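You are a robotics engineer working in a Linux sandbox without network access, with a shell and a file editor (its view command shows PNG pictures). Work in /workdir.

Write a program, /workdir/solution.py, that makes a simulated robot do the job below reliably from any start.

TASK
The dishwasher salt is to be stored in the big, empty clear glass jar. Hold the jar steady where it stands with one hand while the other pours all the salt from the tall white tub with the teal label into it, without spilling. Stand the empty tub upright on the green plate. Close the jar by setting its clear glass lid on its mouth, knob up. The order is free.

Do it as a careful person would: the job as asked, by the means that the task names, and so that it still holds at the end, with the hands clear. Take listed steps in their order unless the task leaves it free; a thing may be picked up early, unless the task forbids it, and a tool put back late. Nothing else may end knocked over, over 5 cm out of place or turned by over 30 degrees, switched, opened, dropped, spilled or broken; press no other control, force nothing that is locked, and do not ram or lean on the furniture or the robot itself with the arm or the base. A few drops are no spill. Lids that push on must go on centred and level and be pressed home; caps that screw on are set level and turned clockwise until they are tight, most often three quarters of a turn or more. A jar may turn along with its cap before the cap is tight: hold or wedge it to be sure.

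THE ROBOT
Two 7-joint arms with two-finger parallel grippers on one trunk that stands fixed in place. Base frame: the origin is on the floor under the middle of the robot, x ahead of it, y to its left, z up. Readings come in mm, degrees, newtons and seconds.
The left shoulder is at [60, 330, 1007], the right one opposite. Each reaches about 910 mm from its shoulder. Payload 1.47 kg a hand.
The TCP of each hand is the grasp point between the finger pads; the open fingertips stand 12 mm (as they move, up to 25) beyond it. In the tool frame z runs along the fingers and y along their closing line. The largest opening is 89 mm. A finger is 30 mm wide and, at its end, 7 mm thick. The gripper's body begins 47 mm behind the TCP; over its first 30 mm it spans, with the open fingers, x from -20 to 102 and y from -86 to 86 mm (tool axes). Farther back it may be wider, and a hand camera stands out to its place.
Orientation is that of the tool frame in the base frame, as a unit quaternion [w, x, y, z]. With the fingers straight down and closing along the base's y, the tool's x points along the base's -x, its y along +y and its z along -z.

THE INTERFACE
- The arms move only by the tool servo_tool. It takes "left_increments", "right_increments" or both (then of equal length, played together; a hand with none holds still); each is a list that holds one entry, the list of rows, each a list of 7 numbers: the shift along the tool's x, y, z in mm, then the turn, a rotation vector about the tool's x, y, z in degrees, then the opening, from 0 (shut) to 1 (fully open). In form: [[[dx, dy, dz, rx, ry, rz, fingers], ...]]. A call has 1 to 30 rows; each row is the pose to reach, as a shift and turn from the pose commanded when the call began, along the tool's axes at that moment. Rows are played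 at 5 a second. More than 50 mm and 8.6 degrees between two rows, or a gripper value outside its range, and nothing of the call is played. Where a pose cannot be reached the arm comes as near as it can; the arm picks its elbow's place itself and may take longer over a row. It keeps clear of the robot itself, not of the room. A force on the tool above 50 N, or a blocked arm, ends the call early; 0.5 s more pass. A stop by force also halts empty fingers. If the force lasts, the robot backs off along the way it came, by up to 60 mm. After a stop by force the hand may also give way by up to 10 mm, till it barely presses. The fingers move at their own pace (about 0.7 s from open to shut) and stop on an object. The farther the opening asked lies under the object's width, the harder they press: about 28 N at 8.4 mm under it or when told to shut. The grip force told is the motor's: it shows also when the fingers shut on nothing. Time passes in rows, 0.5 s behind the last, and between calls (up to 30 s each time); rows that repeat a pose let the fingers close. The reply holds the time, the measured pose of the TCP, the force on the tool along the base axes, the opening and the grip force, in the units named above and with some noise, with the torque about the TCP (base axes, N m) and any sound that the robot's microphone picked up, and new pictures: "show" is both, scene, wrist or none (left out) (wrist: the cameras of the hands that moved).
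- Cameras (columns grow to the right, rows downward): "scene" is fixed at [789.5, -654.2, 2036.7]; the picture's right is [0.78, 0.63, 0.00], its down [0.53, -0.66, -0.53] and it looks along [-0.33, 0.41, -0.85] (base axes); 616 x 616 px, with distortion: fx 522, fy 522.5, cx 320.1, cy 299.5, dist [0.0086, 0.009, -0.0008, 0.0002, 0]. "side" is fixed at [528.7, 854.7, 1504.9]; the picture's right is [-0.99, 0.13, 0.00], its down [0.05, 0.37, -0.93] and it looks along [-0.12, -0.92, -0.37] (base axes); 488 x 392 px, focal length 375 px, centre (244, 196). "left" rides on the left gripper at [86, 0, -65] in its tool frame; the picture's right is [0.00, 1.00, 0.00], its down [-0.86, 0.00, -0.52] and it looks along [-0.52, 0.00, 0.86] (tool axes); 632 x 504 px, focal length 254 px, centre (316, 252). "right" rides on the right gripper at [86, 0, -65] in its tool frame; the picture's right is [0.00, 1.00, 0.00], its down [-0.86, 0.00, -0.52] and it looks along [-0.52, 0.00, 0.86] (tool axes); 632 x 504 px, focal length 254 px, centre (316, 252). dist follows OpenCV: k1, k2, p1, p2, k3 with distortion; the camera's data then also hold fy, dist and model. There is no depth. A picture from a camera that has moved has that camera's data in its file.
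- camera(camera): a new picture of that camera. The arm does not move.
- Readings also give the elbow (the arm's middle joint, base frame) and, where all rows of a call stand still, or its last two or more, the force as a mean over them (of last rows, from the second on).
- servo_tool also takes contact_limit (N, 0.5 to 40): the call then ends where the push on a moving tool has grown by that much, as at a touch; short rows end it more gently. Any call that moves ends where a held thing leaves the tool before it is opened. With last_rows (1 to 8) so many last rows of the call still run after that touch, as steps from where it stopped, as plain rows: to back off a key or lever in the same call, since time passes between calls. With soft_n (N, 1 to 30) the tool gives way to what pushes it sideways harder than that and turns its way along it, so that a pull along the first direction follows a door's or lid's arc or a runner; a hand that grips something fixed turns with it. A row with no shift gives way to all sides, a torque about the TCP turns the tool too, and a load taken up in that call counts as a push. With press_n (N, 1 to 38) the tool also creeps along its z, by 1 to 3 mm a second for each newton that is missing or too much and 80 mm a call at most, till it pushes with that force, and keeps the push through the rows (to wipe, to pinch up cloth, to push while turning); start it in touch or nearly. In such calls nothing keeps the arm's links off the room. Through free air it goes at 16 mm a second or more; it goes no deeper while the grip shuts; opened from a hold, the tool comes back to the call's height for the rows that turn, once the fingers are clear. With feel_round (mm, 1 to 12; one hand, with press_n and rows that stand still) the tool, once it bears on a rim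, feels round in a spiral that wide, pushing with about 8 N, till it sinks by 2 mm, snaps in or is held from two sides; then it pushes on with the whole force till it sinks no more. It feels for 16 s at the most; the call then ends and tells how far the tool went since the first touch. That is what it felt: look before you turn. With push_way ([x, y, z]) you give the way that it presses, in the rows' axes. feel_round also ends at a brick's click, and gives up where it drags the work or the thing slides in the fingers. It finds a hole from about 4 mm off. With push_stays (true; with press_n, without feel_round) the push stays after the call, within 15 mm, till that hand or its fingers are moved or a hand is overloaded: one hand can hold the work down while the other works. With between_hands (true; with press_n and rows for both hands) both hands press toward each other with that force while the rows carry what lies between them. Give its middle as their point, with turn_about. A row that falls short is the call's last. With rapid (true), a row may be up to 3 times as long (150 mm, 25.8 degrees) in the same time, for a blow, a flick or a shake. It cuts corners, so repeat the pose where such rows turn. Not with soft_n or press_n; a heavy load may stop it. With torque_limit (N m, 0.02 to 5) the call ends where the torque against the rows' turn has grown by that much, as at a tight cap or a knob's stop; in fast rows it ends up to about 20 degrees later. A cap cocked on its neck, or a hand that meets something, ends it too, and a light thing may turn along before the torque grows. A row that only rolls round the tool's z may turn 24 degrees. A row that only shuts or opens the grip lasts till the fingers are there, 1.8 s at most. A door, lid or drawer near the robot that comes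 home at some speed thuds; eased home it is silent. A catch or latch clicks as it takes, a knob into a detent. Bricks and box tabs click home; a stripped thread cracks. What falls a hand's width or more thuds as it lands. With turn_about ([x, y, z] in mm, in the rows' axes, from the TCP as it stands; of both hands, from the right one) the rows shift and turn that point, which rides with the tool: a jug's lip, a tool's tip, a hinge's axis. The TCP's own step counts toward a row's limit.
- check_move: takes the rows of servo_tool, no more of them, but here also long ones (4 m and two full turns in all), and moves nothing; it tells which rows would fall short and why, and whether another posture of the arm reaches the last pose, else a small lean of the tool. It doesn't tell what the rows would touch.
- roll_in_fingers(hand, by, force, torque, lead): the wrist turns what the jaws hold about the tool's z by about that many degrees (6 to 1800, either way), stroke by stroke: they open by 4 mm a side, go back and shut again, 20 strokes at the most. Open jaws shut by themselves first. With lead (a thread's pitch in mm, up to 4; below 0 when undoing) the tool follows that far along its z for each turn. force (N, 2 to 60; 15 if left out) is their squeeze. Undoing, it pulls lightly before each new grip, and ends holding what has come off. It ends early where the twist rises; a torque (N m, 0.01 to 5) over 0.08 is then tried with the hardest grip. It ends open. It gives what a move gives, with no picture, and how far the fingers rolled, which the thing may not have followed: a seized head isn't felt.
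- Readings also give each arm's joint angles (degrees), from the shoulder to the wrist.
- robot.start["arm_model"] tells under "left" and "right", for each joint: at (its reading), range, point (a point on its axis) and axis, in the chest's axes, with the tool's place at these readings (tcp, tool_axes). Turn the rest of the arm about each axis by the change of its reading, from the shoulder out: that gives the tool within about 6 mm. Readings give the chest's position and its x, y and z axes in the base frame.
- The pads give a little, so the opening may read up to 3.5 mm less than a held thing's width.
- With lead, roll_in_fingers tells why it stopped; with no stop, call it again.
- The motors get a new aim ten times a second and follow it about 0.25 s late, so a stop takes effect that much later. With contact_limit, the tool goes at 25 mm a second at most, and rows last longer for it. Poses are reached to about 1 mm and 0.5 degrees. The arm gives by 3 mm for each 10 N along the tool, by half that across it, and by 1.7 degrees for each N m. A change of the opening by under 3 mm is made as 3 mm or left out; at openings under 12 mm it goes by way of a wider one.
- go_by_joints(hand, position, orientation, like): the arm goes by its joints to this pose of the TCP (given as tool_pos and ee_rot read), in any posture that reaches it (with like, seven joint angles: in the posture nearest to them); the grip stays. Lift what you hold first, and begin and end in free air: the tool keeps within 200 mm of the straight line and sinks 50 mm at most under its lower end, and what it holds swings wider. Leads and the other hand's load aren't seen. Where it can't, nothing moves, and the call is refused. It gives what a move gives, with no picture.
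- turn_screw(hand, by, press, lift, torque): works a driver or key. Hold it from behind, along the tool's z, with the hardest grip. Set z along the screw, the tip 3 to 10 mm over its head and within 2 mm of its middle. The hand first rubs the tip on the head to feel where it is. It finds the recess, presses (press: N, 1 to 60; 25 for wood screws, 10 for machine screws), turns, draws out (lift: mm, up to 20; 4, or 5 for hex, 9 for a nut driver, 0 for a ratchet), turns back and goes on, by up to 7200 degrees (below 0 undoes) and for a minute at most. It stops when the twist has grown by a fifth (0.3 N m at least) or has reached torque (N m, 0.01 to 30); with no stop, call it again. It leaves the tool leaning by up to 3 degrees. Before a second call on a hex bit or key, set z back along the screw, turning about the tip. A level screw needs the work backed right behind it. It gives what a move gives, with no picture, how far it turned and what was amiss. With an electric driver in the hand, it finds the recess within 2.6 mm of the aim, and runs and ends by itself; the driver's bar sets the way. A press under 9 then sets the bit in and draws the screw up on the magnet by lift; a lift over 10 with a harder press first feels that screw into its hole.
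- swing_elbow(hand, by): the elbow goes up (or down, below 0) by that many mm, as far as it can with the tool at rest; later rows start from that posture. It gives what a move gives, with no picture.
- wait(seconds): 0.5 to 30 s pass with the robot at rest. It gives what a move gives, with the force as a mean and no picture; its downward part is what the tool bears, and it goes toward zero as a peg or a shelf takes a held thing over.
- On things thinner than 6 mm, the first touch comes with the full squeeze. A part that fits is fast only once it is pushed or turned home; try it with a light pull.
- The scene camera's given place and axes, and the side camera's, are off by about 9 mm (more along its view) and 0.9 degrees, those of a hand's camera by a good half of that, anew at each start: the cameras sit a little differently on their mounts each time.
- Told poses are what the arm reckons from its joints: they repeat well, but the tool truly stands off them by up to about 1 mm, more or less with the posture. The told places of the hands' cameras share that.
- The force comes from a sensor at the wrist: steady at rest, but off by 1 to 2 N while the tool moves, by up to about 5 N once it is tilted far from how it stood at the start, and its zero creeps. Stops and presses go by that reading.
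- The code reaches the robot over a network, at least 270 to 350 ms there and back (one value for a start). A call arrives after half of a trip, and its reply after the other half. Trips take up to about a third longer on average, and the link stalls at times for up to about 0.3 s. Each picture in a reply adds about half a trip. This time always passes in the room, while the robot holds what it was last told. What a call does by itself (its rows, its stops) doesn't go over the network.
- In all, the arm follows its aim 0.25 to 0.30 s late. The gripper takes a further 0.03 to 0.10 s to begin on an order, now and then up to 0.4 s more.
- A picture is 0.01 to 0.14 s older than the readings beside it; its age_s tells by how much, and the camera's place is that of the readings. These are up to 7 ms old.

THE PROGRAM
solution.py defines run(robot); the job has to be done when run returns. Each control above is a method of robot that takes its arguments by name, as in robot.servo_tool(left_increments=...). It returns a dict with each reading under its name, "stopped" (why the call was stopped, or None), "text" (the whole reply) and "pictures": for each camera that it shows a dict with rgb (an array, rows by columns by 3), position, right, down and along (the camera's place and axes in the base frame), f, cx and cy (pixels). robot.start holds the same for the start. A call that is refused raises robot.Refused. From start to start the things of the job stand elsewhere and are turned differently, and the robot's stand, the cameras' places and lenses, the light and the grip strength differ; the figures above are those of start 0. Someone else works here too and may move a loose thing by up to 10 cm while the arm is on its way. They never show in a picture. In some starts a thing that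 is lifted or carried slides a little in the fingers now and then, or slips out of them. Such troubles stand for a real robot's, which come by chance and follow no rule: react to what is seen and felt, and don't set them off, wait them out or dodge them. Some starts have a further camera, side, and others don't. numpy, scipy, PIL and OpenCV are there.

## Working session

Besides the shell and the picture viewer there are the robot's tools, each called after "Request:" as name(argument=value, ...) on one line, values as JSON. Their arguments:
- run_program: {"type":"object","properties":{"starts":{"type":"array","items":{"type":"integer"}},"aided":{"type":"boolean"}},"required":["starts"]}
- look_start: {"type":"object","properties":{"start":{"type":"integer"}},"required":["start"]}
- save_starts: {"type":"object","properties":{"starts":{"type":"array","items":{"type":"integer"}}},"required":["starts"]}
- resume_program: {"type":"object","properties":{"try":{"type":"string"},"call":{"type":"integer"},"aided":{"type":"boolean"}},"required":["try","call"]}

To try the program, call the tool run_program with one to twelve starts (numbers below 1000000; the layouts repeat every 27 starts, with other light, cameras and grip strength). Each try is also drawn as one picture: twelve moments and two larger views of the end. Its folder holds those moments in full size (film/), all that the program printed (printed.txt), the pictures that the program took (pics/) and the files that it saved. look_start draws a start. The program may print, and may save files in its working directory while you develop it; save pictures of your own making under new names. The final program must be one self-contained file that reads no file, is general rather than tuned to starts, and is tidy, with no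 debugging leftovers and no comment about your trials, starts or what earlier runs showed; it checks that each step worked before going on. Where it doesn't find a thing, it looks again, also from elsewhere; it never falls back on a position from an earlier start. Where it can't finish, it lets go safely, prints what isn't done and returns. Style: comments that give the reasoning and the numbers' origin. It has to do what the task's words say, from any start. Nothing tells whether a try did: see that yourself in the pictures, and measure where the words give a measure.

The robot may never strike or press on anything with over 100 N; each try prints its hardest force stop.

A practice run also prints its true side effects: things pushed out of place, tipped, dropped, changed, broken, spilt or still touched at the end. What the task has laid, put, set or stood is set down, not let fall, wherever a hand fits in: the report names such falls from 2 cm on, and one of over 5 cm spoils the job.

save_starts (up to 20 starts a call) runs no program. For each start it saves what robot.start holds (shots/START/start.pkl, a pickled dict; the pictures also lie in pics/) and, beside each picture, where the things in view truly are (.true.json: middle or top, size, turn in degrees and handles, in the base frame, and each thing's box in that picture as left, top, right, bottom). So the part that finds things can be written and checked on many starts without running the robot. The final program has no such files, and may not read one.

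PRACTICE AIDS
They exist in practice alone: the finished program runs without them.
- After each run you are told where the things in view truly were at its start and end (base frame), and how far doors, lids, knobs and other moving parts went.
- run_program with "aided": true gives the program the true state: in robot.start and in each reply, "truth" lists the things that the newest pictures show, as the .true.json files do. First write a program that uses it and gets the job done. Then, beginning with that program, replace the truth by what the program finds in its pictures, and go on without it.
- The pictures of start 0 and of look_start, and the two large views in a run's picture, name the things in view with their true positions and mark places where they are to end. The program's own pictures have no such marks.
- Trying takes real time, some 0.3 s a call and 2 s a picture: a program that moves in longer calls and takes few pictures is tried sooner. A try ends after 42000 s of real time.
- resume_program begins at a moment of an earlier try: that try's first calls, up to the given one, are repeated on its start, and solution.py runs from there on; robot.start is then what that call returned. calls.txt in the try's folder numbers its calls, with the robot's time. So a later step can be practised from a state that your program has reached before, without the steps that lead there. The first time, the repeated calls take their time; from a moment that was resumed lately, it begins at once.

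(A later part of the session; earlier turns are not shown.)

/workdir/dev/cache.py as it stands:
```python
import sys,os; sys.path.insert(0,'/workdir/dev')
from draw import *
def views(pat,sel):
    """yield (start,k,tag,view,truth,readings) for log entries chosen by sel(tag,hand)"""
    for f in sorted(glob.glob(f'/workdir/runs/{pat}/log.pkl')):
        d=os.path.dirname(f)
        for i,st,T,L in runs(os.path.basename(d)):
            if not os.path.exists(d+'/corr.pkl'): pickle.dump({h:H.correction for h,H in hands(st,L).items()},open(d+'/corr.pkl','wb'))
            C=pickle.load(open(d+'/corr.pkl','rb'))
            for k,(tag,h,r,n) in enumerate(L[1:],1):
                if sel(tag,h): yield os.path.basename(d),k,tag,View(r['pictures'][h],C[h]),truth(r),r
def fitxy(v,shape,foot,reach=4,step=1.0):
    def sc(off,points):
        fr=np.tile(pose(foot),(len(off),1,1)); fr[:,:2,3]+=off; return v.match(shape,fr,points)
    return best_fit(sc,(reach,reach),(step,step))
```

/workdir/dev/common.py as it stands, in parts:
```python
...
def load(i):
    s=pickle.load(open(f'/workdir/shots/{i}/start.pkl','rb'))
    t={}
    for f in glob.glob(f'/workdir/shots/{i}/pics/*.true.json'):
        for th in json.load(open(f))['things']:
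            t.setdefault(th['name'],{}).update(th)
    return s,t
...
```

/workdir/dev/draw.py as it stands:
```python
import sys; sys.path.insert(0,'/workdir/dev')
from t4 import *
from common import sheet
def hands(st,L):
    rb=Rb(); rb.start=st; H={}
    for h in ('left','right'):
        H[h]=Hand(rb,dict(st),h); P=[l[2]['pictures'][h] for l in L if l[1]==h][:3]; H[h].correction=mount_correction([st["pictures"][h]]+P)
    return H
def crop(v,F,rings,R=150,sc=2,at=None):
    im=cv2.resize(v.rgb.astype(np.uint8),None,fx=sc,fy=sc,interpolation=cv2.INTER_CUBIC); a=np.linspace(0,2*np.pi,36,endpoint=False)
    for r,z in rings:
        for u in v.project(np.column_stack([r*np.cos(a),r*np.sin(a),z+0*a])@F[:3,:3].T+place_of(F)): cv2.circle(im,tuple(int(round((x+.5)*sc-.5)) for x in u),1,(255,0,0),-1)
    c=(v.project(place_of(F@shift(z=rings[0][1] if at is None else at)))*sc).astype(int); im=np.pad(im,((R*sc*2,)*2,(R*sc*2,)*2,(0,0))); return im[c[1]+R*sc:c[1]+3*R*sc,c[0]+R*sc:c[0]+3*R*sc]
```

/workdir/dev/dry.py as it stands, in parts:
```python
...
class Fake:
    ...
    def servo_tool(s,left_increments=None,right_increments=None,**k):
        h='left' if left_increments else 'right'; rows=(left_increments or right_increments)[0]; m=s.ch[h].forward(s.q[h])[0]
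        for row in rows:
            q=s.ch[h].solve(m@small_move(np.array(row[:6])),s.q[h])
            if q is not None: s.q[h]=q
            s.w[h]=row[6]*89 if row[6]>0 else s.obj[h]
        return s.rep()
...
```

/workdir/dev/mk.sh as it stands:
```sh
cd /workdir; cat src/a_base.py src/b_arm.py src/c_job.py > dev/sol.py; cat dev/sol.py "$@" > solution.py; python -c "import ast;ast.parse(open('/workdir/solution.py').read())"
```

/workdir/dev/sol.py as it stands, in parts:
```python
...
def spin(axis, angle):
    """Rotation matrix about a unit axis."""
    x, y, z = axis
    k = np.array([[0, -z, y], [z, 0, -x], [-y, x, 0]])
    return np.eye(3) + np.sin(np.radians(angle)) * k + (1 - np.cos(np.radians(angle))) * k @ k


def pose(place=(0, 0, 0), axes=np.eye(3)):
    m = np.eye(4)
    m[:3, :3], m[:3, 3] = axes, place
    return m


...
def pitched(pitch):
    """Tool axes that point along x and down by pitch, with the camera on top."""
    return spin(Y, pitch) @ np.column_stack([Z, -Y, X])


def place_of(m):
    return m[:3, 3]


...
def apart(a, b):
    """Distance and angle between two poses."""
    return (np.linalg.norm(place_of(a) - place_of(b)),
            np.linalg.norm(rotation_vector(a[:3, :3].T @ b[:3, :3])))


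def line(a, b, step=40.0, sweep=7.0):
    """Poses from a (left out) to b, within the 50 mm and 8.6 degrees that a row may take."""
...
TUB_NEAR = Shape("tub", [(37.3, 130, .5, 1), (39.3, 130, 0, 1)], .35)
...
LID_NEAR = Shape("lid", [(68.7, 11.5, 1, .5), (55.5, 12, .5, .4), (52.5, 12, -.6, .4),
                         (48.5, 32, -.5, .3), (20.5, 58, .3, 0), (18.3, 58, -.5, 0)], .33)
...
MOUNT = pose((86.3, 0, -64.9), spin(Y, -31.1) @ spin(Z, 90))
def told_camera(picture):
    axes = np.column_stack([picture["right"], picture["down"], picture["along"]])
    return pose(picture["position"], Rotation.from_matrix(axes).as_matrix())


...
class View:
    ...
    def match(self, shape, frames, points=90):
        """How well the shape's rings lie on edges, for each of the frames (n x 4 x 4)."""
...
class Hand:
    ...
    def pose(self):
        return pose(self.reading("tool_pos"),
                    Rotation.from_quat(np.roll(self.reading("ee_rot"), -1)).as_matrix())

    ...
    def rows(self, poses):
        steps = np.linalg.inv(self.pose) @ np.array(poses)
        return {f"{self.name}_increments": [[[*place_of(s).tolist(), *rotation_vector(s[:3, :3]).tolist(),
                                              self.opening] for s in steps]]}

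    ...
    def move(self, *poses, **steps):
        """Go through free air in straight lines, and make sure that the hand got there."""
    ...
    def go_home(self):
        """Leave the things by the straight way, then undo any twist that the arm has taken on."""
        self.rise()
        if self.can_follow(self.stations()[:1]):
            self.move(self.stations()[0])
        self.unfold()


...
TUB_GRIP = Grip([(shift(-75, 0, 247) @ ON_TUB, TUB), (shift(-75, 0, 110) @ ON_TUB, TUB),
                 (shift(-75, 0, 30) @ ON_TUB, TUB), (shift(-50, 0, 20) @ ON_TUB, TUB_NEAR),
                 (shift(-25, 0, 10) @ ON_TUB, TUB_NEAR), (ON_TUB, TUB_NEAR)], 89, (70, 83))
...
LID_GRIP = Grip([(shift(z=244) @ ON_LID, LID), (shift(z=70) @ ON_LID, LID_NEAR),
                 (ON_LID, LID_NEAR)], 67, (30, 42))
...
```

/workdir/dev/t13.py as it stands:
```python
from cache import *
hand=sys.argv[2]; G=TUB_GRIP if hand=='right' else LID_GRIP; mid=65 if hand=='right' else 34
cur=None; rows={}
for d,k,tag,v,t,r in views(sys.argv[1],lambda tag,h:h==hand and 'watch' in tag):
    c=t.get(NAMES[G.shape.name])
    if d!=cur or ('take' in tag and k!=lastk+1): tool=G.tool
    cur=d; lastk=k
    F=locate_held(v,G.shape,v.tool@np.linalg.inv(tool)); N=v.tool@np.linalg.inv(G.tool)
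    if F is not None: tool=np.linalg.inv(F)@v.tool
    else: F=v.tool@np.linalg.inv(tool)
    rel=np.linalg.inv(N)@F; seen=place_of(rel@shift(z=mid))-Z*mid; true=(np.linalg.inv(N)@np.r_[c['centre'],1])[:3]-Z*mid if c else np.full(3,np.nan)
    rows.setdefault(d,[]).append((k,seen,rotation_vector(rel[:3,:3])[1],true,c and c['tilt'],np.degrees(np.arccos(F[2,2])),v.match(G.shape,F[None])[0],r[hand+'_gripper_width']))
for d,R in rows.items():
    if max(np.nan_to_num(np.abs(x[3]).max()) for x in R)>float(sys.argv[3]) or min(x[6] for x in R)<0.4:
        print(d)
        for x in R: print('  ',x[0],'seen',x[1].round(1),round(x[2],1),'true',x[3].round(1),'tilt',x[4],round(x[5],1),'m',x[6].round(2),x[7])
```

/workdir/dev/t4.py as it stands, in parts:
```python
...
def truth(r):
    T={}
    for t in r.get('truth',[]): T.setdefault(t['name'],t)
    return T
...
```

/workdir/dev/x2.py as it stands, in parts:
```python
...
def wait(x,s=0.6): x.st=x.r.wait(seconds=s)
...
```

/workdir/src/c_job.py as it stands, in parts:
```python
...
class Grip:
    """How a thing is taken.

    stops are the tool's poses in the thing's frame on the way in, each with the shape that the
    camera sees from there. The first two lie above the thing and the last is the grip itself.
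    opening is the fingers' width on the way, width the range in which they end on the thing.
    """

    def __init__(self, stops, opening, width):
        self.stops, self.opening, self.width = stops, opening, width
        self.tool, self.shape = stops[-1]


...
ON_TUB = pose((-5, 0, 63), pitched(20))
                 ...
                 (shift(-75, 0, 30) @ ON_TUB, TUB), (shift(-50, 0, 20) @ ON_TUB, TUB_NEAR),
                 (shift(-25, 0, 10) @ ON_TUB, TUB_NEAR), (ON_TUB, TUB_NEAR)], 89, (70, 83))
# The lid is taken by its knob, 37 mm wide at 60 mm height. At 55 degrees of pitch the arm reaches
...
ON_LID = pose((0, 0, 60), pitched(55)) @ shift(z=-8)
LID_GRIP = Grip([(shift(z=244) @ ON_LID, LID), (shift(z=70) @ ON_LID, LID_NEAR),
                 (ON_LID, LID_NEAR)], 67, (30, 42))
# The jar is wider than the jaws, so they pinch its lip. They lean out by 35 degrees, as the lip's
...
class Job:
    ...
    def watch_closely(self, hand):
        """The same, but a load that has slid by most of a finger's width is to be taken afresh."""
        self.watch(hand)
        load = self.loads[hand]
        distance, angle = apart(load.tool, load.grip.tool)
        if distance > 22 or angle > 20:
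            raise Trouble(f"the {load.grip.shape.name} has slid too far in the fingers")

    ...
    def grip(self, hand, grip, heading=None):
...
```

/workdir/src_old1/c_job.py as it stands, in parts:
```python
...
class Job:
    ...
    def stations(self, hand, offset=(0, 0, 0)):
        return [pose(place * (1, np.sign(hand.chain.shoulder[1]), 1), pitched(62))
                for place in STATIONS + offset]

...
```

Request:
run_program(starts=[21,17,10,16,22,25,13,15,23,24,26,3], aided=true)

```text
start 21: the program ran to its end; ended at 202 s after 106 calls; force stops 0; side effects: none; picture: runs/015_start21/film.png
truly, at the start (base frame, mm): glass jar middle [561.0, 10.0, 1024.0], turned 23.0 degrees; softener salt tub middle [467.0, -192.0, 979.0], turned -16.0 degrees; side plate middle [515.0, -512.0, 924.0], turned -151.0 degrees; glass jar lid middle [565.0, 248.0, 948.0], turned 145.0 degrees; dish cloth middle [652.0, 482.0, 927.0], its own corners [[572.0, 519.0, 915.0], [585.0, 460.0, 916.0], [719.0, 380.0, 915.0], [728.0, 589.0, 915.0]], 53% lying open
truly, at the end (base frame, mm): glass jar middle [561.0, 10.0, 1024.0], turned 23.0 degrees; softener salt tub middle [514.0, -508.0, 985.0], turned -48.0 degrees; side plate middle [515.0, -512.0, 924.0], turned -151.0 degrees; glass jar lid middle [560.0, 10.0, 1156.0], turned 128.0 degrees; mug middle [755.0, -430.0, 961.0], turned -120.0 degrees; dish cloth middle [652.0, 482.0, 927.0], its own corners [[572.0, 519.0, 915.0], [585.0, 460.0, 916.0], [719.0, 380.0, 915.0], [728.0, 589.0, 915.0]], 53% lying open
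truly, parts that move: utensil drawer slides from 0 (shut) to 420 (open) mm: 0 at the start, 0 to 0 on the way, 0 at the end; towel drawer slides from 0 (shut) to 420 (open) mm: 0 at the start, 0 to 0 on the way, 0 at the end
lid height -0.3
Done.

start 17: the program ran to its end; ended at 214 s after 115 calls; force stops 0; side effects: none; picture: runs/015_start17/film.png
truly, at the start (base frame, mm): glass jar middle [495.0, 52.0, 1024.0], turned 125.0 degrees; softener salt tub middle [457.0, -140.0, 979.0], turned 168.0 degrees; side plate middle [516.0, -365.0, 924.0], turned -108.0 degrees; glass jar lid middle [504.0, 284.0, 948.0], turned -76.0 degrees
truly, at the end (base frame, mm): glass jar middle [494.0, 53.0, 1024.0], turned 124.0 degrees; softener salt tub middle [512.0, -361.0, 985.0], turned 153.0 degrees; side plate middle [516.0, -365.0, 924.0], turned -108.0 degrees; glass jar lid middle [494.0, 53.0, 1156.0], turned -100.0 degrees; mug middle [755.0, -380.0, 961.0], turned -120.0 degrees
truly, parts that move: utensil drawer slides from 0 (shut) to 420 (open) mm: 0 at the start, 0 to 0 on the way, 0 at the end; towel drawer slides from 0 (shut) to 420 (open) mm: 0 at the start, 0 to 0 on the way, 0 at the end
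lid height -1.5
Done.

start 10: the program ran to its end; ended at 207 s after 117 calls; force stops 0; side effects: none; picture: runs/015_start10/film.png
truly, at the start (base frame, mm): glass jar middle [510.0, 71.0, 1024.0], turned -86.0 degrees; softener salt tub middle [491.0, -203.0, 979.0], turned -77.0 degrees; side plate middle [517.0, -474.0, 924.0], turned -65.0 degrees; glass jar lid middle [566.0, 272.0, 948.0], turned 173.0 degrees
truly, at the end (base frame, mm): glass jar middle [510.0, 71.0, 1024.0], turned -85.0 degrees; softener salt tub middle [517.0, -473.0, 985.0], turned -112.0 degrees; side plate middle [517.0, -474.0, 924.0], turned -65.0 degrees; glass jar lid middle [510.0, 71.0, 1156.0], turned 155.0 degrees; dish cloth middle [652.0, 482.0, 927.0], its own corners [[572.0, 519.0, 915.0], [585.0, 460.0, 916.0], [719.0, 380.0, 915.0], [728.0, 589.0, 915.0]], 53% lying open; mug middle [755.0, -430.0, 961.0], turned -120.0 degrees
truly, parts that move: utensil drawer slides from 0 (shut) to 420 (open) mm: 0 at the start, 0 to 0 on the way, 0 at the end; towel drawer slides from 0 (shut) to 420 (open) mm: 0 at the start, 0 to 0 on the way, 0 at the end
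lid height -0.4
Done.

start 16: the program ran to its end; ended at 200 s after 107 calls; force stops 0; side effects: none; picture: runs/015_start16/film.png
truly, at the start (base frame, mm): glass jar middle [481.0, 75.0, 1024.0], turned 97.0 degrees; softener salt tub middle [535.0, -132.0, 979.0], turned -84.0 degrees; side plate middle [526.0, -332.0, 924.0], turned 170.0 degrees; glass jar lid middle [609.0, 295.0, 948.0], turned -83.0 degrees; dish cloth middle [652.0, 532.0, 927.0], its own corners [[572.0, 569.0, 915.0], [585.0, 510.0, 916.0], [719.0, 430.0, 915.0], [728.0, 639.0, 915.0]], 53% lying open
truly, at the end (base frame, mm): glass jar middle [479.0, 76.0, 1024.0], turned 95.0 degrees; softener salt tub middle [526.0, -331.0, 985.0], turned -107.0 degrees; side plate middle [526.0, -332.0, 924.0], turned 171.0 degrees; glass jar lid middle [479.0, 77.0, 1156.0], turned -108.0 degrees; mug middle [755.0, -380.0, 961.0], turned -120.0 degrees
truly, parts that move: utensil drawer slides from 0 (shut) to 420 (open) mm: 0 at the start, 0 to 0 on the way, 0 at the end; towel drawer slides from 0 (shut) to 420 (open) mm: 0 at the start, 0 to 0 on the way, 0 at the end
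lid height -0.8
Done.

start 22: the program ran to its end; ended at 189 s after 106 calls; force stops 0; side effects: none; picture: runs/015_start22/film.png
truly, at the start (base frame, mm): glass jar middle [538.0, 123.0, 1024.0], turned -118.0 degrees; softener salt tub middle [536.0, -83.0, 979.0], turned 89.0 degrees; side plate middle [528.0, -321.0, 924.0], turned -63.0 degrees; glass jar lid middle [611.0, 387.0, 948.0], turned -164.0 degrees
truly, at the end (base frame, mm): glass jar middle [539.0, 123.0, 1024.0], turned -117.0 degrees; softener salt tub middle [528.0, -319.0, 985.0], turned 48.0 degrees; side plate middle [528.0, -321.0, 924.0], turned -63.0 degrees; glass jar lid middle [538.0, 124.0, 1156.0], turned 161.0 degrees; mug middle [755.0, -330.0, 961.0], turned -120.0 degrees
truly, parts that move: utensil drawer slides from 0 (shut) to 420 (open) mm: 0 at the start, 0 to 0 on the way, 0 at the end
lid height -1.9
Done.

start 25: the program ran to its end; ended at 185 s after 105 calls; force stops 0; side effects: none; picture: runs/015_start25/film.png
truly, at the start (base frame, mm): glass jar middle [601.0, 91.0, 1024.0], turned -72.0 degrees; softener salt tub middle [539.0, -105.0, 979.0], turned -94.0 degrees; side plate middle [564.0, -416.0, 924.0], turned 70.0 degrees; glass jar lid middle [618.0, 309.0, 948.0], turned 80.0 degrees
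truly, at the end (base frame, mm): glass jar middle [602.0, 90.0, 1024.0], turned -71.0 degrees; softener salt tub middle [564.0, -414.0, 985.0], turned -129.0 degrees; side plate middle [564.0, -416.0, 924.0], turned 70.0 degrees; glass jar lid middle [601.0, 90.0, 1156.0], turned 52.0 degrees; mug middle [805.0, -330.0, 961.0], turned -120.0 degrees
truly, parts that move: utensil drawer slides from 0 (shut) to 420 (open) mm: 0 at the start, 0 to 0 on the way, 0 at the end; towel drawer slides from 0 (shut) to 420 (open) mm: 0 at the start, 0 to 0 on the way, 0 at the end
lid height -0.9
Done.

start 13: the program ran to its end; ended at 195 s after 105 calls; force stops 0; side effects: none; picture: runs/015_start13/film.png
truly, at the start (base frame, mm): glass jar middle [518.0, 67.0, 1024.0], turned 66.0 degrees; softener salt tub middle [633.0, -158.0, 979.0], turned 78.0 degrees; side plate middle [512.0, -377.0, 924.0], turned -58.0 degrees; glass jar lid middle [544.0, 286.0, 948.0], turned 174.0 degrees
truly, at the end (base frame, mm): glass jar middle [519.0, 66.0, 1024.0], turned 67.0 degrees; softener salt tub middle [510.0, -376.0, 985.0], turned 25.0 degrees; side plate middle [512.0, -377.0, 924.0], turned -58.0 degrees; glass jar lid middle [520.0, 66.0, 1156.0], turned 149.0 degrees; mug middle [755.0, -380.0, 961.0], turned -120.0 degrees
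truly, parts that move: utensil drawer slides from 0 (shut) to 420 (open) mm: 0 at the start, 0 to 0 on the way, 0 at the end; towel drawer slides from 0 (shut) to 420 (open) mm: 0 at the start, 0 to 0 on the way, 0 at the end
lid height -0.9
Done.

start 15: the program ran to its end; ended at 647 s after 467 calls; force stops 0; side effects: salt tub tipped; picture: runs/015_start15/film.png
truly, at the start (base frame, mm): glass jar middle [634.0, 9.0, 1024.0], turned -14.0 degrees; softener salt tub middle [696.0, -199.0, 979.0], turned -4.0 degrees; side plate middle [630.0, -490.0, 924.0], turned 22.0 degrees; glass jar lid middle [727.0, 234.0, 948.0], turned -66.0 degrees
truly, at the end (base frame, mm): glass jar middle [635.0, 8.0, 1024.0], turned -13.0 degrees; softener salt tub middle [762.0, -253.0, 953.0], turned -94.0 degrees; side plate middle [630.0, -490.0, 924.0], turned 22.0 degrees; glass jar lid middle [634.0, 8.0, 1156.0], turned -83.0 degrees
truly, parts that move: utensil drawer slides from 0 (shut) to 420 (open) mm: 0 at the start, 0 to 0 on the way, 0 at the end; towel drawer slides from 0 (shut) to 420 (open) mm: 0 at the start, 0 to 0 on the way, 0 at the end
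stand_tub: the right hand did not get where it should: stopped in row 11 (right hand): the held thing left the tool; the commanded pose is now the measured one
stand_tub: the tub was not found
stand_tub: the tub was not found
stand_tub: the tub was not found
stand_tub: the tub was not found
stand_tub: the tub was not found
close_jar: the left hand did not get where it should: stopped in row 5 (left hand): the held thing left the tool; the commanded pose is now the measured one
lid height -1.3
Not done: standing the tub on the plate

start 23: the program ran to its end; ended at 187 s after 105 calls; force stops 0; side effects: none; picture: runs/015_start23/film.png
truly, at the start (base frame, mm): glass jar middle [494.0, 111.0, 1024.0], turned 23.0 degrees; softener salt tub middle [616.0, -81.0, 979.0], turned 177.0 degrees; side plate middle [518.0, -287.0, 924.0], turned -3.0 degrees; glass jar lid middle [533.0, 347.0, 948.0], turned 116.0 degrees
truly, at the end (base frame, mm): glass jar middle [493.0, 112.0, 1024.0], turned 21.0 degrees; softener salt tub middle [515.0, -287.0, 985.0], turned 128.0 degrees; side plate middle [518.0, -287.0, 924.0], turned -3.0 degrees; glass jar lid middle [493.0, 112.0, 1156.0], turned 84.0 degrees; mug middle [755.0, -330.0, 961.0], turned -120.0 degrees
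truly, parts that move: utensil drawer slides from 0 (shut) to 420 (open) mm: 0 at the start, 0 to 0 on the way, 0 at the end; towel drawer slides from 0 (shut) to 420 (open) mm: 0 at the start, 0 to 0 on the way, 0 at the end
lid height -0.8
Done.

start 24: the program ran to its end; ended at 185 s after 105 calls; force stops 0; side effects: none; picture: runs/015_start24/film.png
truly, at the start (base frame, mm): glass jar middle [663.0, 107.0, 1024.0], turned -149.0 degrees; softener salt tub middle [701.0, -83.0, 979.0], turned -104.0 degrees; side plate middle [633.0, -367.0, 924.0], turned 113.0 degrees; glass jar lid middle [644.0, 356.0, 948.0], turned 86.0 degrees
truly, at the end (base frame, mm): glass jar middle [664.0, 107.0, 1024.0], turned -148.0 degrees; softener salt tub middle [627.0, -365.0, 985.0], turned -129.0 degrees; side plate middle [633.0, -367.0, 924.0], turned 113.0 degrees; glass jar lid middle [664.0, 108.0, 1156.0], turned 53.0 degrees
truly, parts that move: utensil drawer slides from 0 (shut) to 420 (open) mm: 0 at the start, 0 to 0 on the way, 0 at the end; towel drawer slides from 0 (shut) to 420 (open) mm: 0 at the start, 0 to 0 on the way, 0 at the end
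lid height -1.3
Done.

start 26: the program ran to its end; ended at 621 s after 468 calls; force stops 0; side effects: jar lid broken; jar lid was dropped, not set down; picture: runs/015_start26/film.png
truly, at the start (base frame, mm): glass jar middle [598.0, 111.0, 1024.0], turned -158.0 degrees; softener salt tub middle [672.0, -97.0, 979.0], turned 160.0 degrees; side plate middle [629.0, -320.0, 924.0], turned -44.0 degrees; glass jar lid middle [602.0, 358.0, 948.0], turned -168.0 degrees
truly, at the end (base frame, mm): glass jar middle [598.0, 111.0, 1024.0], turned -158.0 degrees; softener salt tub middle [625.0, -321.0, 985.0], turned 134.0 degrees; side plate middle [629.0, -320.0, 924.0], turned -44.0 degrees; glass jar lid middle [7568.0, -561.0, -59995.0], turned 32.0 degrees
truly, parts that move: utensil drawer slides from 0 (shut) to 420 (open) mm: 0 at the start, 0 to 0 on the way, 0 at the end; towel drawer slides from 0 (shut) to 420 (open) mm: 0 at the start, 0 to 0 on the way, 0 at the end
close_jar: the left hand did not get where it should: stopped in row 10 (left hand): the held thing left the tool; the commanded pose is now the measured one
close_jar: the lid was not found
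close_jar: the lid was not found
close_jar: the lid was not found
close_jar: the lid was not found
close_jar: the lid was not found
Not done: closing the jar

start 3: the program ran to its end; ended at 194 s after 105 calls; force stops 0; side effects: none; picture: runs/015_start3/film.png
truly, at the start (base frame, mm): glass jar middle [553.0, 85.0, 1024.0], turned 73.0 degrees; softener salt tub middle [572.0, -94.0, 979.0], turned -167.0 degrees; side plate middle [499.0, -384.0, 924.0], turned -86.0 degrees; glass jar lid middle [526.0, 323.0, 948.0], turned -89.0 degrees
truly, at the end (base frame, mm): glass jar middle [554.0, 85.0, 1024.0], turned 73.0 degrees; softener salt tub middle [500.0, -382.0, 985.0], turned 146.0 degrees; side plate middle [499.0, -384.0, 924.0], turned -86.0 degrees; glass jar lid middle [555.0, 84.0, 1156.0], turned -118.0 degrees; mug middle [755.0, -380.0, 961.0], turned -120.0 degrees
lid height -1.3
Done.
```

```bash
cd /workdir; for s in 15 26; do echo == $s; grep -B26 -m1 "left the tool" runs/015_start$s/out.txt | grep -v locate | sed 's/q \[[^]]*\]//' | cut -c1-200; done; grep -B12 "left the tool" runs/015_start15/out.txt | tail -14 | sed 's/q \[[^]]*\]//' | cut -c1-200; cd dev; python t13.py '015_start15' right 0;  python t13.py '015_start26' left 0; python t13.py '015_start26' right 0
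```

```text
== 15
39 servo_tool right 72.4 [689.8, -198.8, 1007.4] F [0.5, 0.0, -2.2] w 75.3 27.5  play<move<take<pour<attempt 
40 camera right 17 picture<look<watch<watch_closely<take<pour
     fit [ 0.7  0.  14.8  0.5] 0.62
41 servo_tool right 76.5 [689.0, -200.0, 1223.8] F [0.1, 0.0, -2.3] w 75.3 28.5  play<move<rise<take<pour<attempt 
42 camera right 18 picture<look<watch<watch_closely<take<pour
     fit [ 1.6  0.  14.9  1.6] 0.62
43 check_move can_follow<<genexpr><pour<attempt every row is in reach
44 servo_tool right 80.5 [654.2, -51.7, 1220.3] F [0.0, -0.2, -2.2] w 75.3 27.9  play<move<pour<attempt 
45 camera right 19 picture<look<watch<watch_closely<pour<attempt
     fit [ 2.2  0.  15.   2.3] 0.76
46 servo_tool right 84.5 [666.7, -81.1, 1193.1] F [0.2, 0.2, -2.3] w 75.3 27.5  play<move<pour<attempt 
47 camera right 20 picture<look<watch<watch_closely<pour<attempt
     fit [ 0.   0.  15.   0.2] 0.77
48 servo_tool right 88.6 [667.3, -80.8, 1193.2] F [0.2, 0.1, -2.6] w 75.3 27.0  play<move<pour<attempt 
49 camera right 21 picture<look<watch<watch_closely<pour<attempt
     fit [ 0.   0.  15.  -0.2] 0.73
50 servo_tool right 96.5 [652.0, -50.8, 1219.5] F [0.5, 0.0, -0.1] w 75.3 26.5  play<move<pour<attempt 
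51 servo_tool right 101.3 [642.5, -28.1, 1239.0] F [0.4, 0.0, 0.6] w 75.3 26.2  play<move<pour<attempt 
52 servo_tool right 107.8 [653.3, -51.9, 1220.3] F [-0.1, -0.2, 0.4] w 74.7 24.0  play<move<pour<attempt 
53 camera right 22 picture<look<watch<pour<attempt
     fit [-1.4  0.  14.9  0.9] 0.76
54 servo_tool left 110.5 [652.1, 79.1, 1137.2] F [0.1, -0.1, 0.2] w 30.7 0.1  play<fingers<let_go<pour<attempt 
55 servo_tool left 112.6 [638.1, 117.2, 1181.9] F [0.0, 0.1, -0.1] w 30.7 0.1  play<move<let_go<pour<attempt 
56 servo_tool left 114.2 [638.5, 117.1, 1223.6] F [0.4, 0.5, -0.2] w 30.7 0.0  play<move<rise<let_go<pour<attempt 
57 servo_tool right 115.5 [653.5, -52.1, 1224.1] F [-0.2, -0.1, 0.8] w 74.7 24.1  play<move<rise<stand_tub<attempt 
58 check_move can_follow<choose<stand_tub<attempt every row is in reach
59 servo_tool right 119.1 [637.1, -293.0, 1223.5] F [0.6, 0.1, 0.8] w 0.0 22.7  play<move<stand_tub<attempt stopped in row 11 (right hand): the held thing left the tool; the commanded pose is now the 
== 26
77 camera left 27 picture<look<track<approach<close_jar<attempt
     fit [0.4 0.2] 0.68
78 check_move can_follow<choose<approach<grip<take<close_jar every row is in reach
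79 servo_tool left 145.7 [597.9, 359.1, 1224.5] F [-0.6, -0.1, -0.3] w 66.8 0.1  play<move<approach<grip<take<close_jar 
80 camera left 28 picture<look<track<approach<grip<take
     fit [ 0.2 -0.4] 0.78
81 servo_tool left 148.3 [597.9, 358.6, 1050.6] F [-0.3, 0.2, 0.2] w 66.8 0.1  play<move<approach<grip<take<close_jar 
82 camera left 29 picture<look<track<approach<grip<take
     fit [0.6 0. ] 0.61
83 servo_tool left 152.6 [599.6, 358.5, 981.0] F [-0.5, 0.4, 0.0] w 66.8 0.1  play<feel<approach<grip<take<close_jar 
84 camera left 30 picture<look<track<approach<grip<take
     fit [-0.4 -0.2] 0.71
85 servo_tool left 154.4 [598.9, 357.8, 980.4] F [-0.5, 0.4, -0.1] w 66.8 0.1  play<move<grip<take<close_jar<attempt 
86 servo_tool left 156.4 [598.7, 357.4, 982.9] F [-1.2, -0.2, 3.4] w 37.2 28.0  play<fingers<grip<take<close_jar<attempt 
87 camera left 31 picture<look<watch<take<close_jar<attempt
     fit [-0.1 -1.1 15.5  0.4] 0.7
88 servo_tool left 159.4 [598.2, 357.9, 1010.6] F [-0.4, 0.6, -2.2] w 37.2 27.6  play<move<take<close_jar<attempt 
89 camera left 32 picture<look<watch<watch_closely<take<close_jar
     fit [-0.3 -0.6 -3.1 -0.2] 0.66
90 servo_tool left 163.8 [597.8, 359.1, 1224.1] F [-0.6, 0.2, -2.2] w 36.8 28.0  play<move<rise<take<close_jar<attempt 
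91 camera left 33 picture<look<watch<watch_closely<take<close_jar
     fit [ 0.3  0.9 14.8  0.2] 0.54
92 servo_tool left 167.8 [596.3, 168.6, 1271.6] F [-0.8, 0.2, -0.3] w 0.0 22.8  play<move<close_jar<attempt stopped in row 10 (left hand): the held thing left the tool; the commanded pose is now the m
421 servo_tool left 570.5 [723.3, 234.6, 1050.1] F [0.0, 0.2, -0.5] w 66.7 0.1  play<move<approach<grip<take<close_jar 
422 camera left 134 picture<look<track<approach<grip<take
     fit [0.  0.4] 0.55
     locate lid [728.3 233.9 914. ]
423 servo_tool left 574.9 [724.8, 233.6, 980.1] F [-0.1, -0.1, -0.2] w 66.7 0.0  play<feel<approach<grip<take<close_jar 
424 camera left 135 picture<look<track<approach<grip<take
     fit [-0.2 -0.2] 0.69
     locate lid [728.1 233.6 914. ]
425 servo_tool left 576.9 [723.5, 234.1, 981.1] F [0.5, -0.1, -0.3] w 66.7 0.1  play<move<grip<take<close_jar<attempt 
426 servo_tool left 579.1 [723.9, 234.3, 982.6] F [1.4, 0.2, 2.2] w 37.5 27.3  play<fingers<grip<take<close_jar<attempt 
427 camera left 136 picture<look<watch<take<close_jar<attempt
     fit [ 0.2 -0.3 14.4  0. ] 0.7
428 servo_tool left 582.1 [723.2, 234.5, 1011.5] F [0.1, -0.2, -0.2] w 0.0 22.7  play<move<take<close_jar<attempt stopped in row 5 (left hand): the held thing left the tool; the commanded pose is now 
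close_jar: the left hand did not get where it should: stopped in row 5 (left hand): the held thing left the tool; the commanded pose is now the measured one
015_start15
   16 seen [ 4.1 -0.1 -2.8] -2.0 true [ 1.5 -0.2 -1.4] tilt 0 2.3 m 0.79 75.3
   17 seen [ 4.1 -0.1 -2.8] -2.0 true [ 1.4 -0.1 -0.8] tilt 0 2.2 m 0.77 75.3
   18 seen [ 4.4 -0.1 -2.9] -2.5 true [ 1.5  0.2 -1. ] tilt 0 2.9 m 0.75 75.3
   19 seen [ 4.1 -0.1 -2.8] -2.0 true [ 2.  -0.3 -0.8] tilt 5 2.6 m 0.75 75.3
   20 seen [ 4.   0.  -2.8] -2.0 true [ 1.9  0.7 -1.2] tilt 40 39.9 m 0.77 75.3
   21 seen [ 4.   0.  -2.8] -2.0 true [ 2.   0.6 -1.1] tilt 71 70.4 m 0.73 75.3
   22 seen [ 1.6 -0.  -3. ] -1.1 true [-0.9  0.1 -1.3] tilt 4 1.5 m 0.76 74.7
015_start26
   31 seen [-0.2 -0.  -1.8] 0.6 true [-2.  -0.6 -2.2] tilt 0 0.3 m 0.7 37.2
   32 seen [ -0.9  -0.6 -19.9] 0.4 true [ -2.2  -0.7 -20.5] tilt 0 0.5 m 0.66 37.2
   33 seen [ -0.6   0.3 -20.1] 0.6 true [ -2.    0.4 -21.4] tilt 1 0.6 m 0.54 36.8
015_start26
   16 seen [ 5.5 -0.1 -2.4] -1.4 true [ 4.3 -0.6 -0.8] tilt 0 1.4 m 0.85 75.1
   17 seen [ 5.5 -0.1 -2.5] -1.6 true [ 4.6 -0.3 -0.6] tilt 0 1.5 m 0.84 75.1
   18 seen [ 5.1 -0.  -3.7] -4.5 true [ 4.  -0.3 -2.3] tilt 1 4.6 m 0.7 74.4
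   19 seen [ 5.  -0.1 -3.7] -2.4 true [ 3.3 -1.  -2.1] tilt 2 0.0 m 0.83 74.4
   20 seen [ 5.   0.  -3.7] -2.4 true [ 3.6 -0.8 -2.2] tilt 41 40.0 m 0.87 74.8
   21 seen [ 4.8 -0.  -3.7] -2.2 true [ 3.5 -0.6 -2.1] tilt 71 70.0 m 0.73 74.8
   22 seen [ 5.1 -0.1 -3.7] -2.4 true [ 3.6 -1.2 -1.5] tilt 2 0.2 m 0.82 74.8
   24 seen [ 4.9 -0.  -3.7] -2.2 true [ 3.4 -0.2 -2.3] tilt 2 0.4 m 0.86 74.8
```

```bash
cd /workdir; ls runs/015_start15/film; cat > dev/t18.py <<'E'
from cache import *
ims=[]
for d,k,tag,v,t,r in views('015_start15',lambda tag,h:h=='right' and 'look_around' in tag or 'track<approach<grip<take' in tag and h=='right'):
    if r['time_s']>120 and len(ims)<4: ims.append(v.rgb.astype(np.uint8)); print(k,tag,r['time_s'],t.get(NAMES['tub']))
cv2.imwrite('/workdir/v/a.png',np.vstack([np.hstack(ims[:2]),np.hstack(ims[2:])])[...,::-1])
E
cd dev; python t18.py
```

```text
00_0s.png
01_22s.png
02_64s.png
03_97s.png
04_128s.png
05_160s.png
06_222s.png
07_279s.png
08_344s.png
09_425s.png
10_582s.png
11_647s.png
23 picture<look<track<approach<grip<take 135.2 {'name': 'softener salt tub', 'centre': [762.0, -253.0, 953.0], 'size': [80.0, 78.0, 130.0], 'yaw': -94.0, 'tilt': 89, 'foot_top_z': [898.0, 1007.0]}
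27 picture<look<look_around<track<approach<grip 148.9 {'name': 'softener salt tub', 'centre': [762.0, -253.0, 953.0], 'size': [80.0, 78.0, 130.0], 'yaw': -94.0, 'tilt': 89, 'foot_top_z': [898.0, 1007.0]}
28 picture<look<look_around<track<approach<grip 151.1 {'name': 'softener salt tub', 'centre': [762.0, -253.0, 953.0], 'size': [80.0, 78.0, 130.0], 'yaw': -94.0, 'tilt': 89, 'foot_top_z': [898.0, 1007.0]}
29 picture<look<look_around<track<approach<grip 153.4 {'name': 'softener salt tub', 'centre': [762.0, -253.0, 953.0], 'size': [80.0, 78.0, 130.0], 'yaw': -94.0, 'tilt': 89, 'foot_top_z': [898.0, 1007.0]}
```

View /workdir/v/a.png

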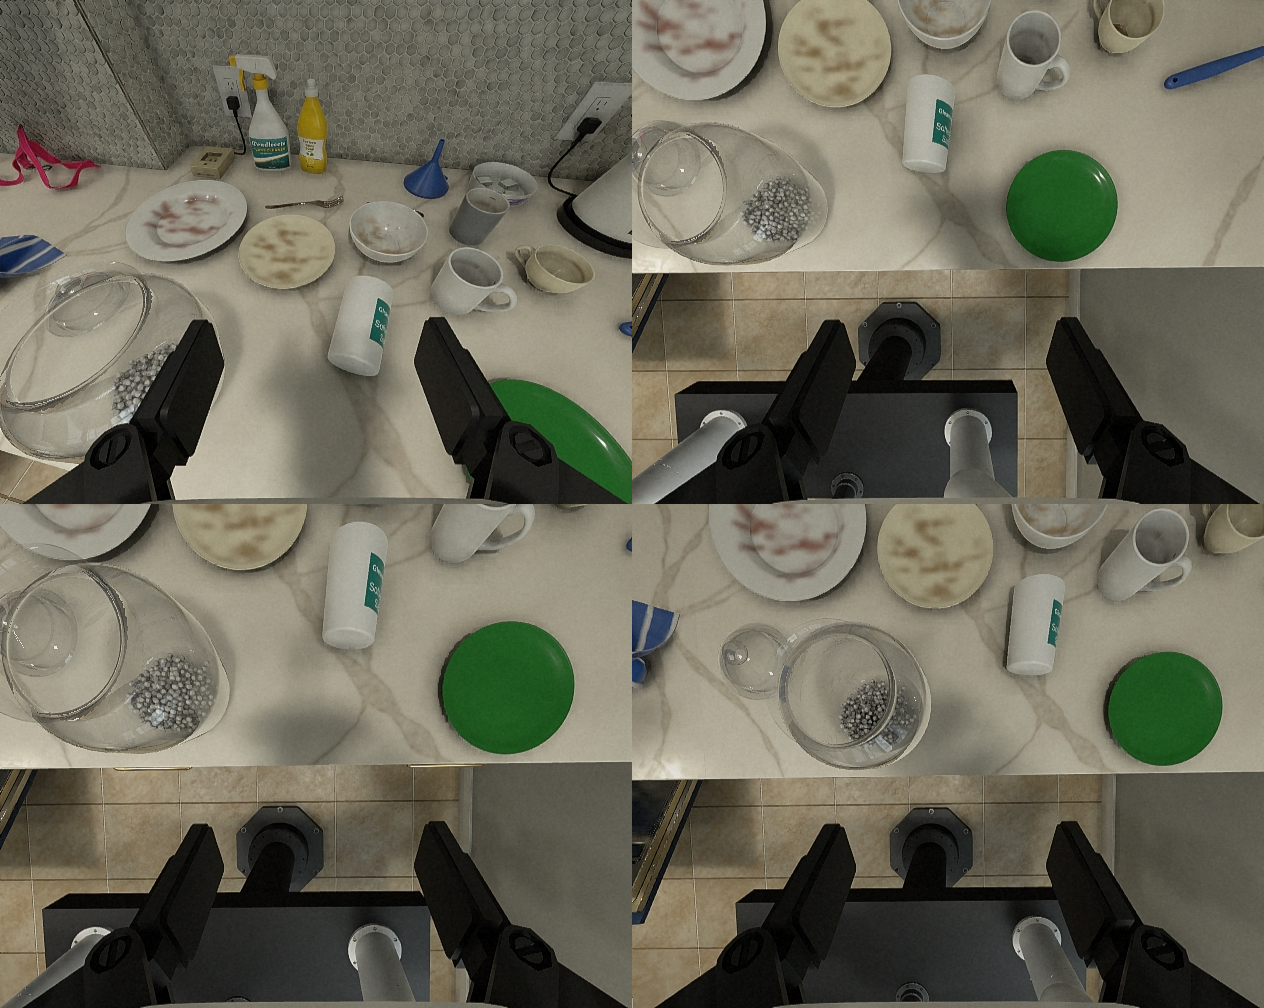

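```bash
cd /workdir/dev; cat > t19.py <<'E'
from t4 import *
import re
for f in sorted(glob.glob(f'/workdir/runs/{sys.argv[1]}/log.pkl'),key=lambda f:(int(f.split('start')[1].split('/')[0]),f)):
    d=f.split('/')[-2]; L=pickle.load(open(f,'rb')); o=[]; last={}
    for k,(tag,h,r,n) in enumerate(L[1:],1):
        if 'watch' not in tag:
            if 'approach' in tag: last.pop(h,None)
            continue
        G=TUB_GRIP if h=='right' else LID_GRIP; c=truth(r).get(NAMES[G.shape.name])
        if not c: continue
        tool=told_camera(r['pictures'][h])@np.linalg.inv(MOUNT); N=tool@np.linalg.inv(G.tool); p=(np.linalg.inv(N)@np.r_[c['centre'],1])[:3]
        if h in last and np.linalg.norm((p-last[h])[::2])>2.6: o.append((n,f"{G.shape.name}{(p-last[h])[::2].round().astype(int).tolist()}@{n}:{[x for x in tag.split('<') if x in('take','pour','lower','close_jar')][0]} h{c['centre'][2]-(979 if h=='right' else 948):.0f}"))
        last[h]=p
    for l in open(f.replace('log.pkl','out.txt')):
        m=re.match(r'(\d+) servo_tool (\w+) \S+ (\[.*?\]).*left the tool',l)
        if m: o.append((int(m.group(1)),f"OUT {m.group(2)}@{m.group(1)} z{eval(m.group(3))[2]:.0f}"))
    if o: print(d,' | '.join(x[1] for x in sorted(o)))
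E
python t19.py '0[01][92-5]_*'
```

```text
014_start1 tub[-3, 0]@63:lower h42
012_start2 tub[-3, -2]@60:lower h40Traceback (most recent call last):
  File "/workdir/dev/t19.py", line 5, in <module>
    for k,(tag,h,r,n) in enumerate(L[1:],1):
          ^^^^^^^^^^^
ValueError: not enough values to unpack (expected 4, got 3)
```

```bash
cd /workdir/dev; python t19.py '01[245]_*'; python t19.py '009_*'; grep -h "TEXT" ../runs/015_start15/out.txt ../runs/015_start26/out.txt ../runs/012_start18/out.txt | sort | uniq -c | sort -rn | head -8 | cut -c1-300
```

```text
014_start1 tub[-3, 0]@63:lower h42
012_start2 tub[-3, -2]@60:lower h40
014_start11 tub[0, 3]@54:pour h244 | tub[2, 2]@63:pour h244
015_start15 tub[-3, 0]@53:pour h242 | OUT right@59 z1224 | OUT left@428 z1012
015_start16 tub[2, 4]@54:pour h246
012_start18 OUT left@87 z1106 | OUT left@104 z1012 | lid[-1, -2]@128:close_jar h265
012_start19 tub[2, -29]@43:take h217 | tub[-1, -5]@45:pour h233 | tub[2, 2]@53:pour h245 | tub[6, 6]@60:lower h49
014_start21 tub[1, -14]@43:take h15
015_start26 lid[0, -18]@89:take h10 | OUT left@92 z1272
009_start14 lid[0, -6]@77:take h22 | lid[-1, -6]@81:close_jar h253
```

```bash
cd /workdir; python - <<'E'
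def sub(s,a,b):
    assert s.count(a)==1,(s.count(a),a); return s.replace(a,b)
c=open('src/c_job.py').read()
c=sub(c,'''width the range in which they end on the thing.
    """

    def __init__(self, stops, opening, width):
        self.stops, self.opening, self.width = stops, opening, width
''','''width the range in which they end on the thing.
    slack is how far (x, y, z) it may slide and still leave half of its room on the pads.
    """

    def __init__(self, stops, opening, width, slack=None):
        self.stops, self.opening, self.width, self.slack = stops, opening, width, slack
''')
c=sub(c,'(ON_TUB, TUB_NEAR)], 89, (70, 83))','(ON_TUB, TUB_NEAR)], 89, (70, 83), (9, 9, 22))')
c=sub(c,'(ON_LID, LID_NEAR)], 67, (30, 42))','(ON_LID, LID_NEAR)], 67, (30, 42), (9, 9, 10))')
c=sub(c,'''but a load that has slid by most of a finger's width is to be taken afresh."""''','''but a load that has slid beyond its slack is to be taken afresh."""''')
c=sub(c,'''        distance, angle = apart(load.tool, load.grip.tool)
        if distance > 22 or angle > 20:
''','''        if (np.abs(place_of(load.tool - load.grip.tool)) > load.grip.slack).any():
''')
open('src/c_job.py','w').write(c)
E
cat > dev/x7.py <<'E'


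# ---- development only: let the empty tub fall on its way, then look
import pickle
def run(robot):
    job=Job(robot); r=job.right; r.opening=0.0; log=[]
    T={}
    for t in robot.start['truth']: T.setdefault(t['name'],t)
    rng=np.random.default_rng(int(abs(r.pose[0,3]*1000+r.pose[1,3]*77))+SEED)
    y=r.pose[1,3]-rng.uniform(130,260); goal=pose((r.pose[0,3]+rng.uniform(-30,10),y-100,1224),spin(Z,rng.uniform(-30,0))@pitched(20))
    poses=line(r.pose,goal,25); rows=r.rows(poses)
    for row,p in zip(rows['right_increments'][0],poses): row[6]=1.0 if p[1,3]<y else 0.0
    r.readings.update(robot.servo_tool(**rows)); r.opening=1.0; robot.wait(seconds=5)
    for h in (job.left,r): h.opening=1.0; h.go_home()
    for h in (job.left,r):
        for s in h.stations():
            h.move(s); rep=robot.camera(camera=h.name); log.append((h.name,rep))
        h.move(h.stations()[0])
    pickle.dump(log,open('drop.pkl','wb'))
    for t in log[-2][1]['truth']+log[-3][1]['truth']:
        if 'tub' in t['name']: print(t); break
SEED=0
E
sh dev/mk.sh dev/x7.py; for s in 3 10 13 16 17 21 22 23 24 25 26 15; do echo $s $(grep -m1 "choose<stand_tub" runs/015_start$s/out.txt | cut -d' ' -f1) $(grep -m1 "choose<stand_tub" runs/015_start$s/out.txt | cut -d' ' -f1 | xargs -I{} grep "^{} " runs/015_start$s/calls.txt); done
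```

```text
3 59 59 114.3 s check_move
10 60 60 113.4 s check_move
13 58 58 113.7 s check_move
16 60 60 118.0 s check_move
17 68 68 131.3 s check_move
21 59 59 117.3 s check_move
22 59 59 110.2 s check_move
23 59 59 110.4 s check_move
24 59 59 108.0 s check_move
25 60 60 109.9 s check_move
26 60 60 112.2 s check_move
15 58 58 115.9 s check_move
```

```bash
cd /workdir; ls; ls dev runs; wc -l src/*; cat dev/mk.sh
```

```text
dev
pics
runs
shots
solution.py
src
src_old1
start0
v
dev:
cache.py
chain.py
common.py
data.py
draw.py
dry.py
ds.pkl
fcal.pkl
fcal.py
geo.py
geo2.py
geo3.py
hook.py
ikt.py
kin.py
mk.sh
p0.py
p1.py
p2.py
p3.py
prof.py
sol.py
t1.py
t10.py
t11.py
t12.py
t13.py
t14.py
t15.py
t16.py
t17.py
t18.py
t19.py
t2.py
t3.py
t4.py
t5.py
t6.py
t7.py
t8.py
t9.py
view0.py
x1.py
x2.py
x3.py
x4.py
x5.py
x6.py
x7.py
xbase.py
xgeo.py

runs:
003_start7
004_start7
005_start6
006_start0
006_start1
006_start10
006_start11
006_start12
006_start13
006_start2
006_start3
006_start4
006_start5
006_start8
006_start9
007_start14
007_start15
007_start16
007_start17
007_start18
007_start19
007_start20
007_start21
007_start22
007_start23
007_start24
007_start26
008_start0
008_start1
008_start10
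008_start15
008_start18
008_start19
008_start20
008_start21
008_start26
008_start8
009_start14
009_start18
009_start20
009_start21
010_start20
011_start20
012_start0
012_start18
012_start19
012_start2
012_start21
012_start5
013_start21
014_start1
014_start10
014_start11
014_start12
014_start17
014_start21
014_start3
014_start4
014_start6
014_start7
014_start8
014_start9
015_start10
015_start13
015_start15
015_start16
015_start17
015_start21
015_start22
015_start23
015_start24
015_start25
015_start26
015_start3
  356 src/a_base.py
  156 src/b_arm.py
  401 src/c_job.py
  913 total
cd /workdir; cat src/a_base.py src/b_arm.py src/c_job.py > dev/sol.py; cat dev/sol.py "$@" > solution.py; python -c "import ast;ast.parse(open('/workdir/solution.py').read())"
```

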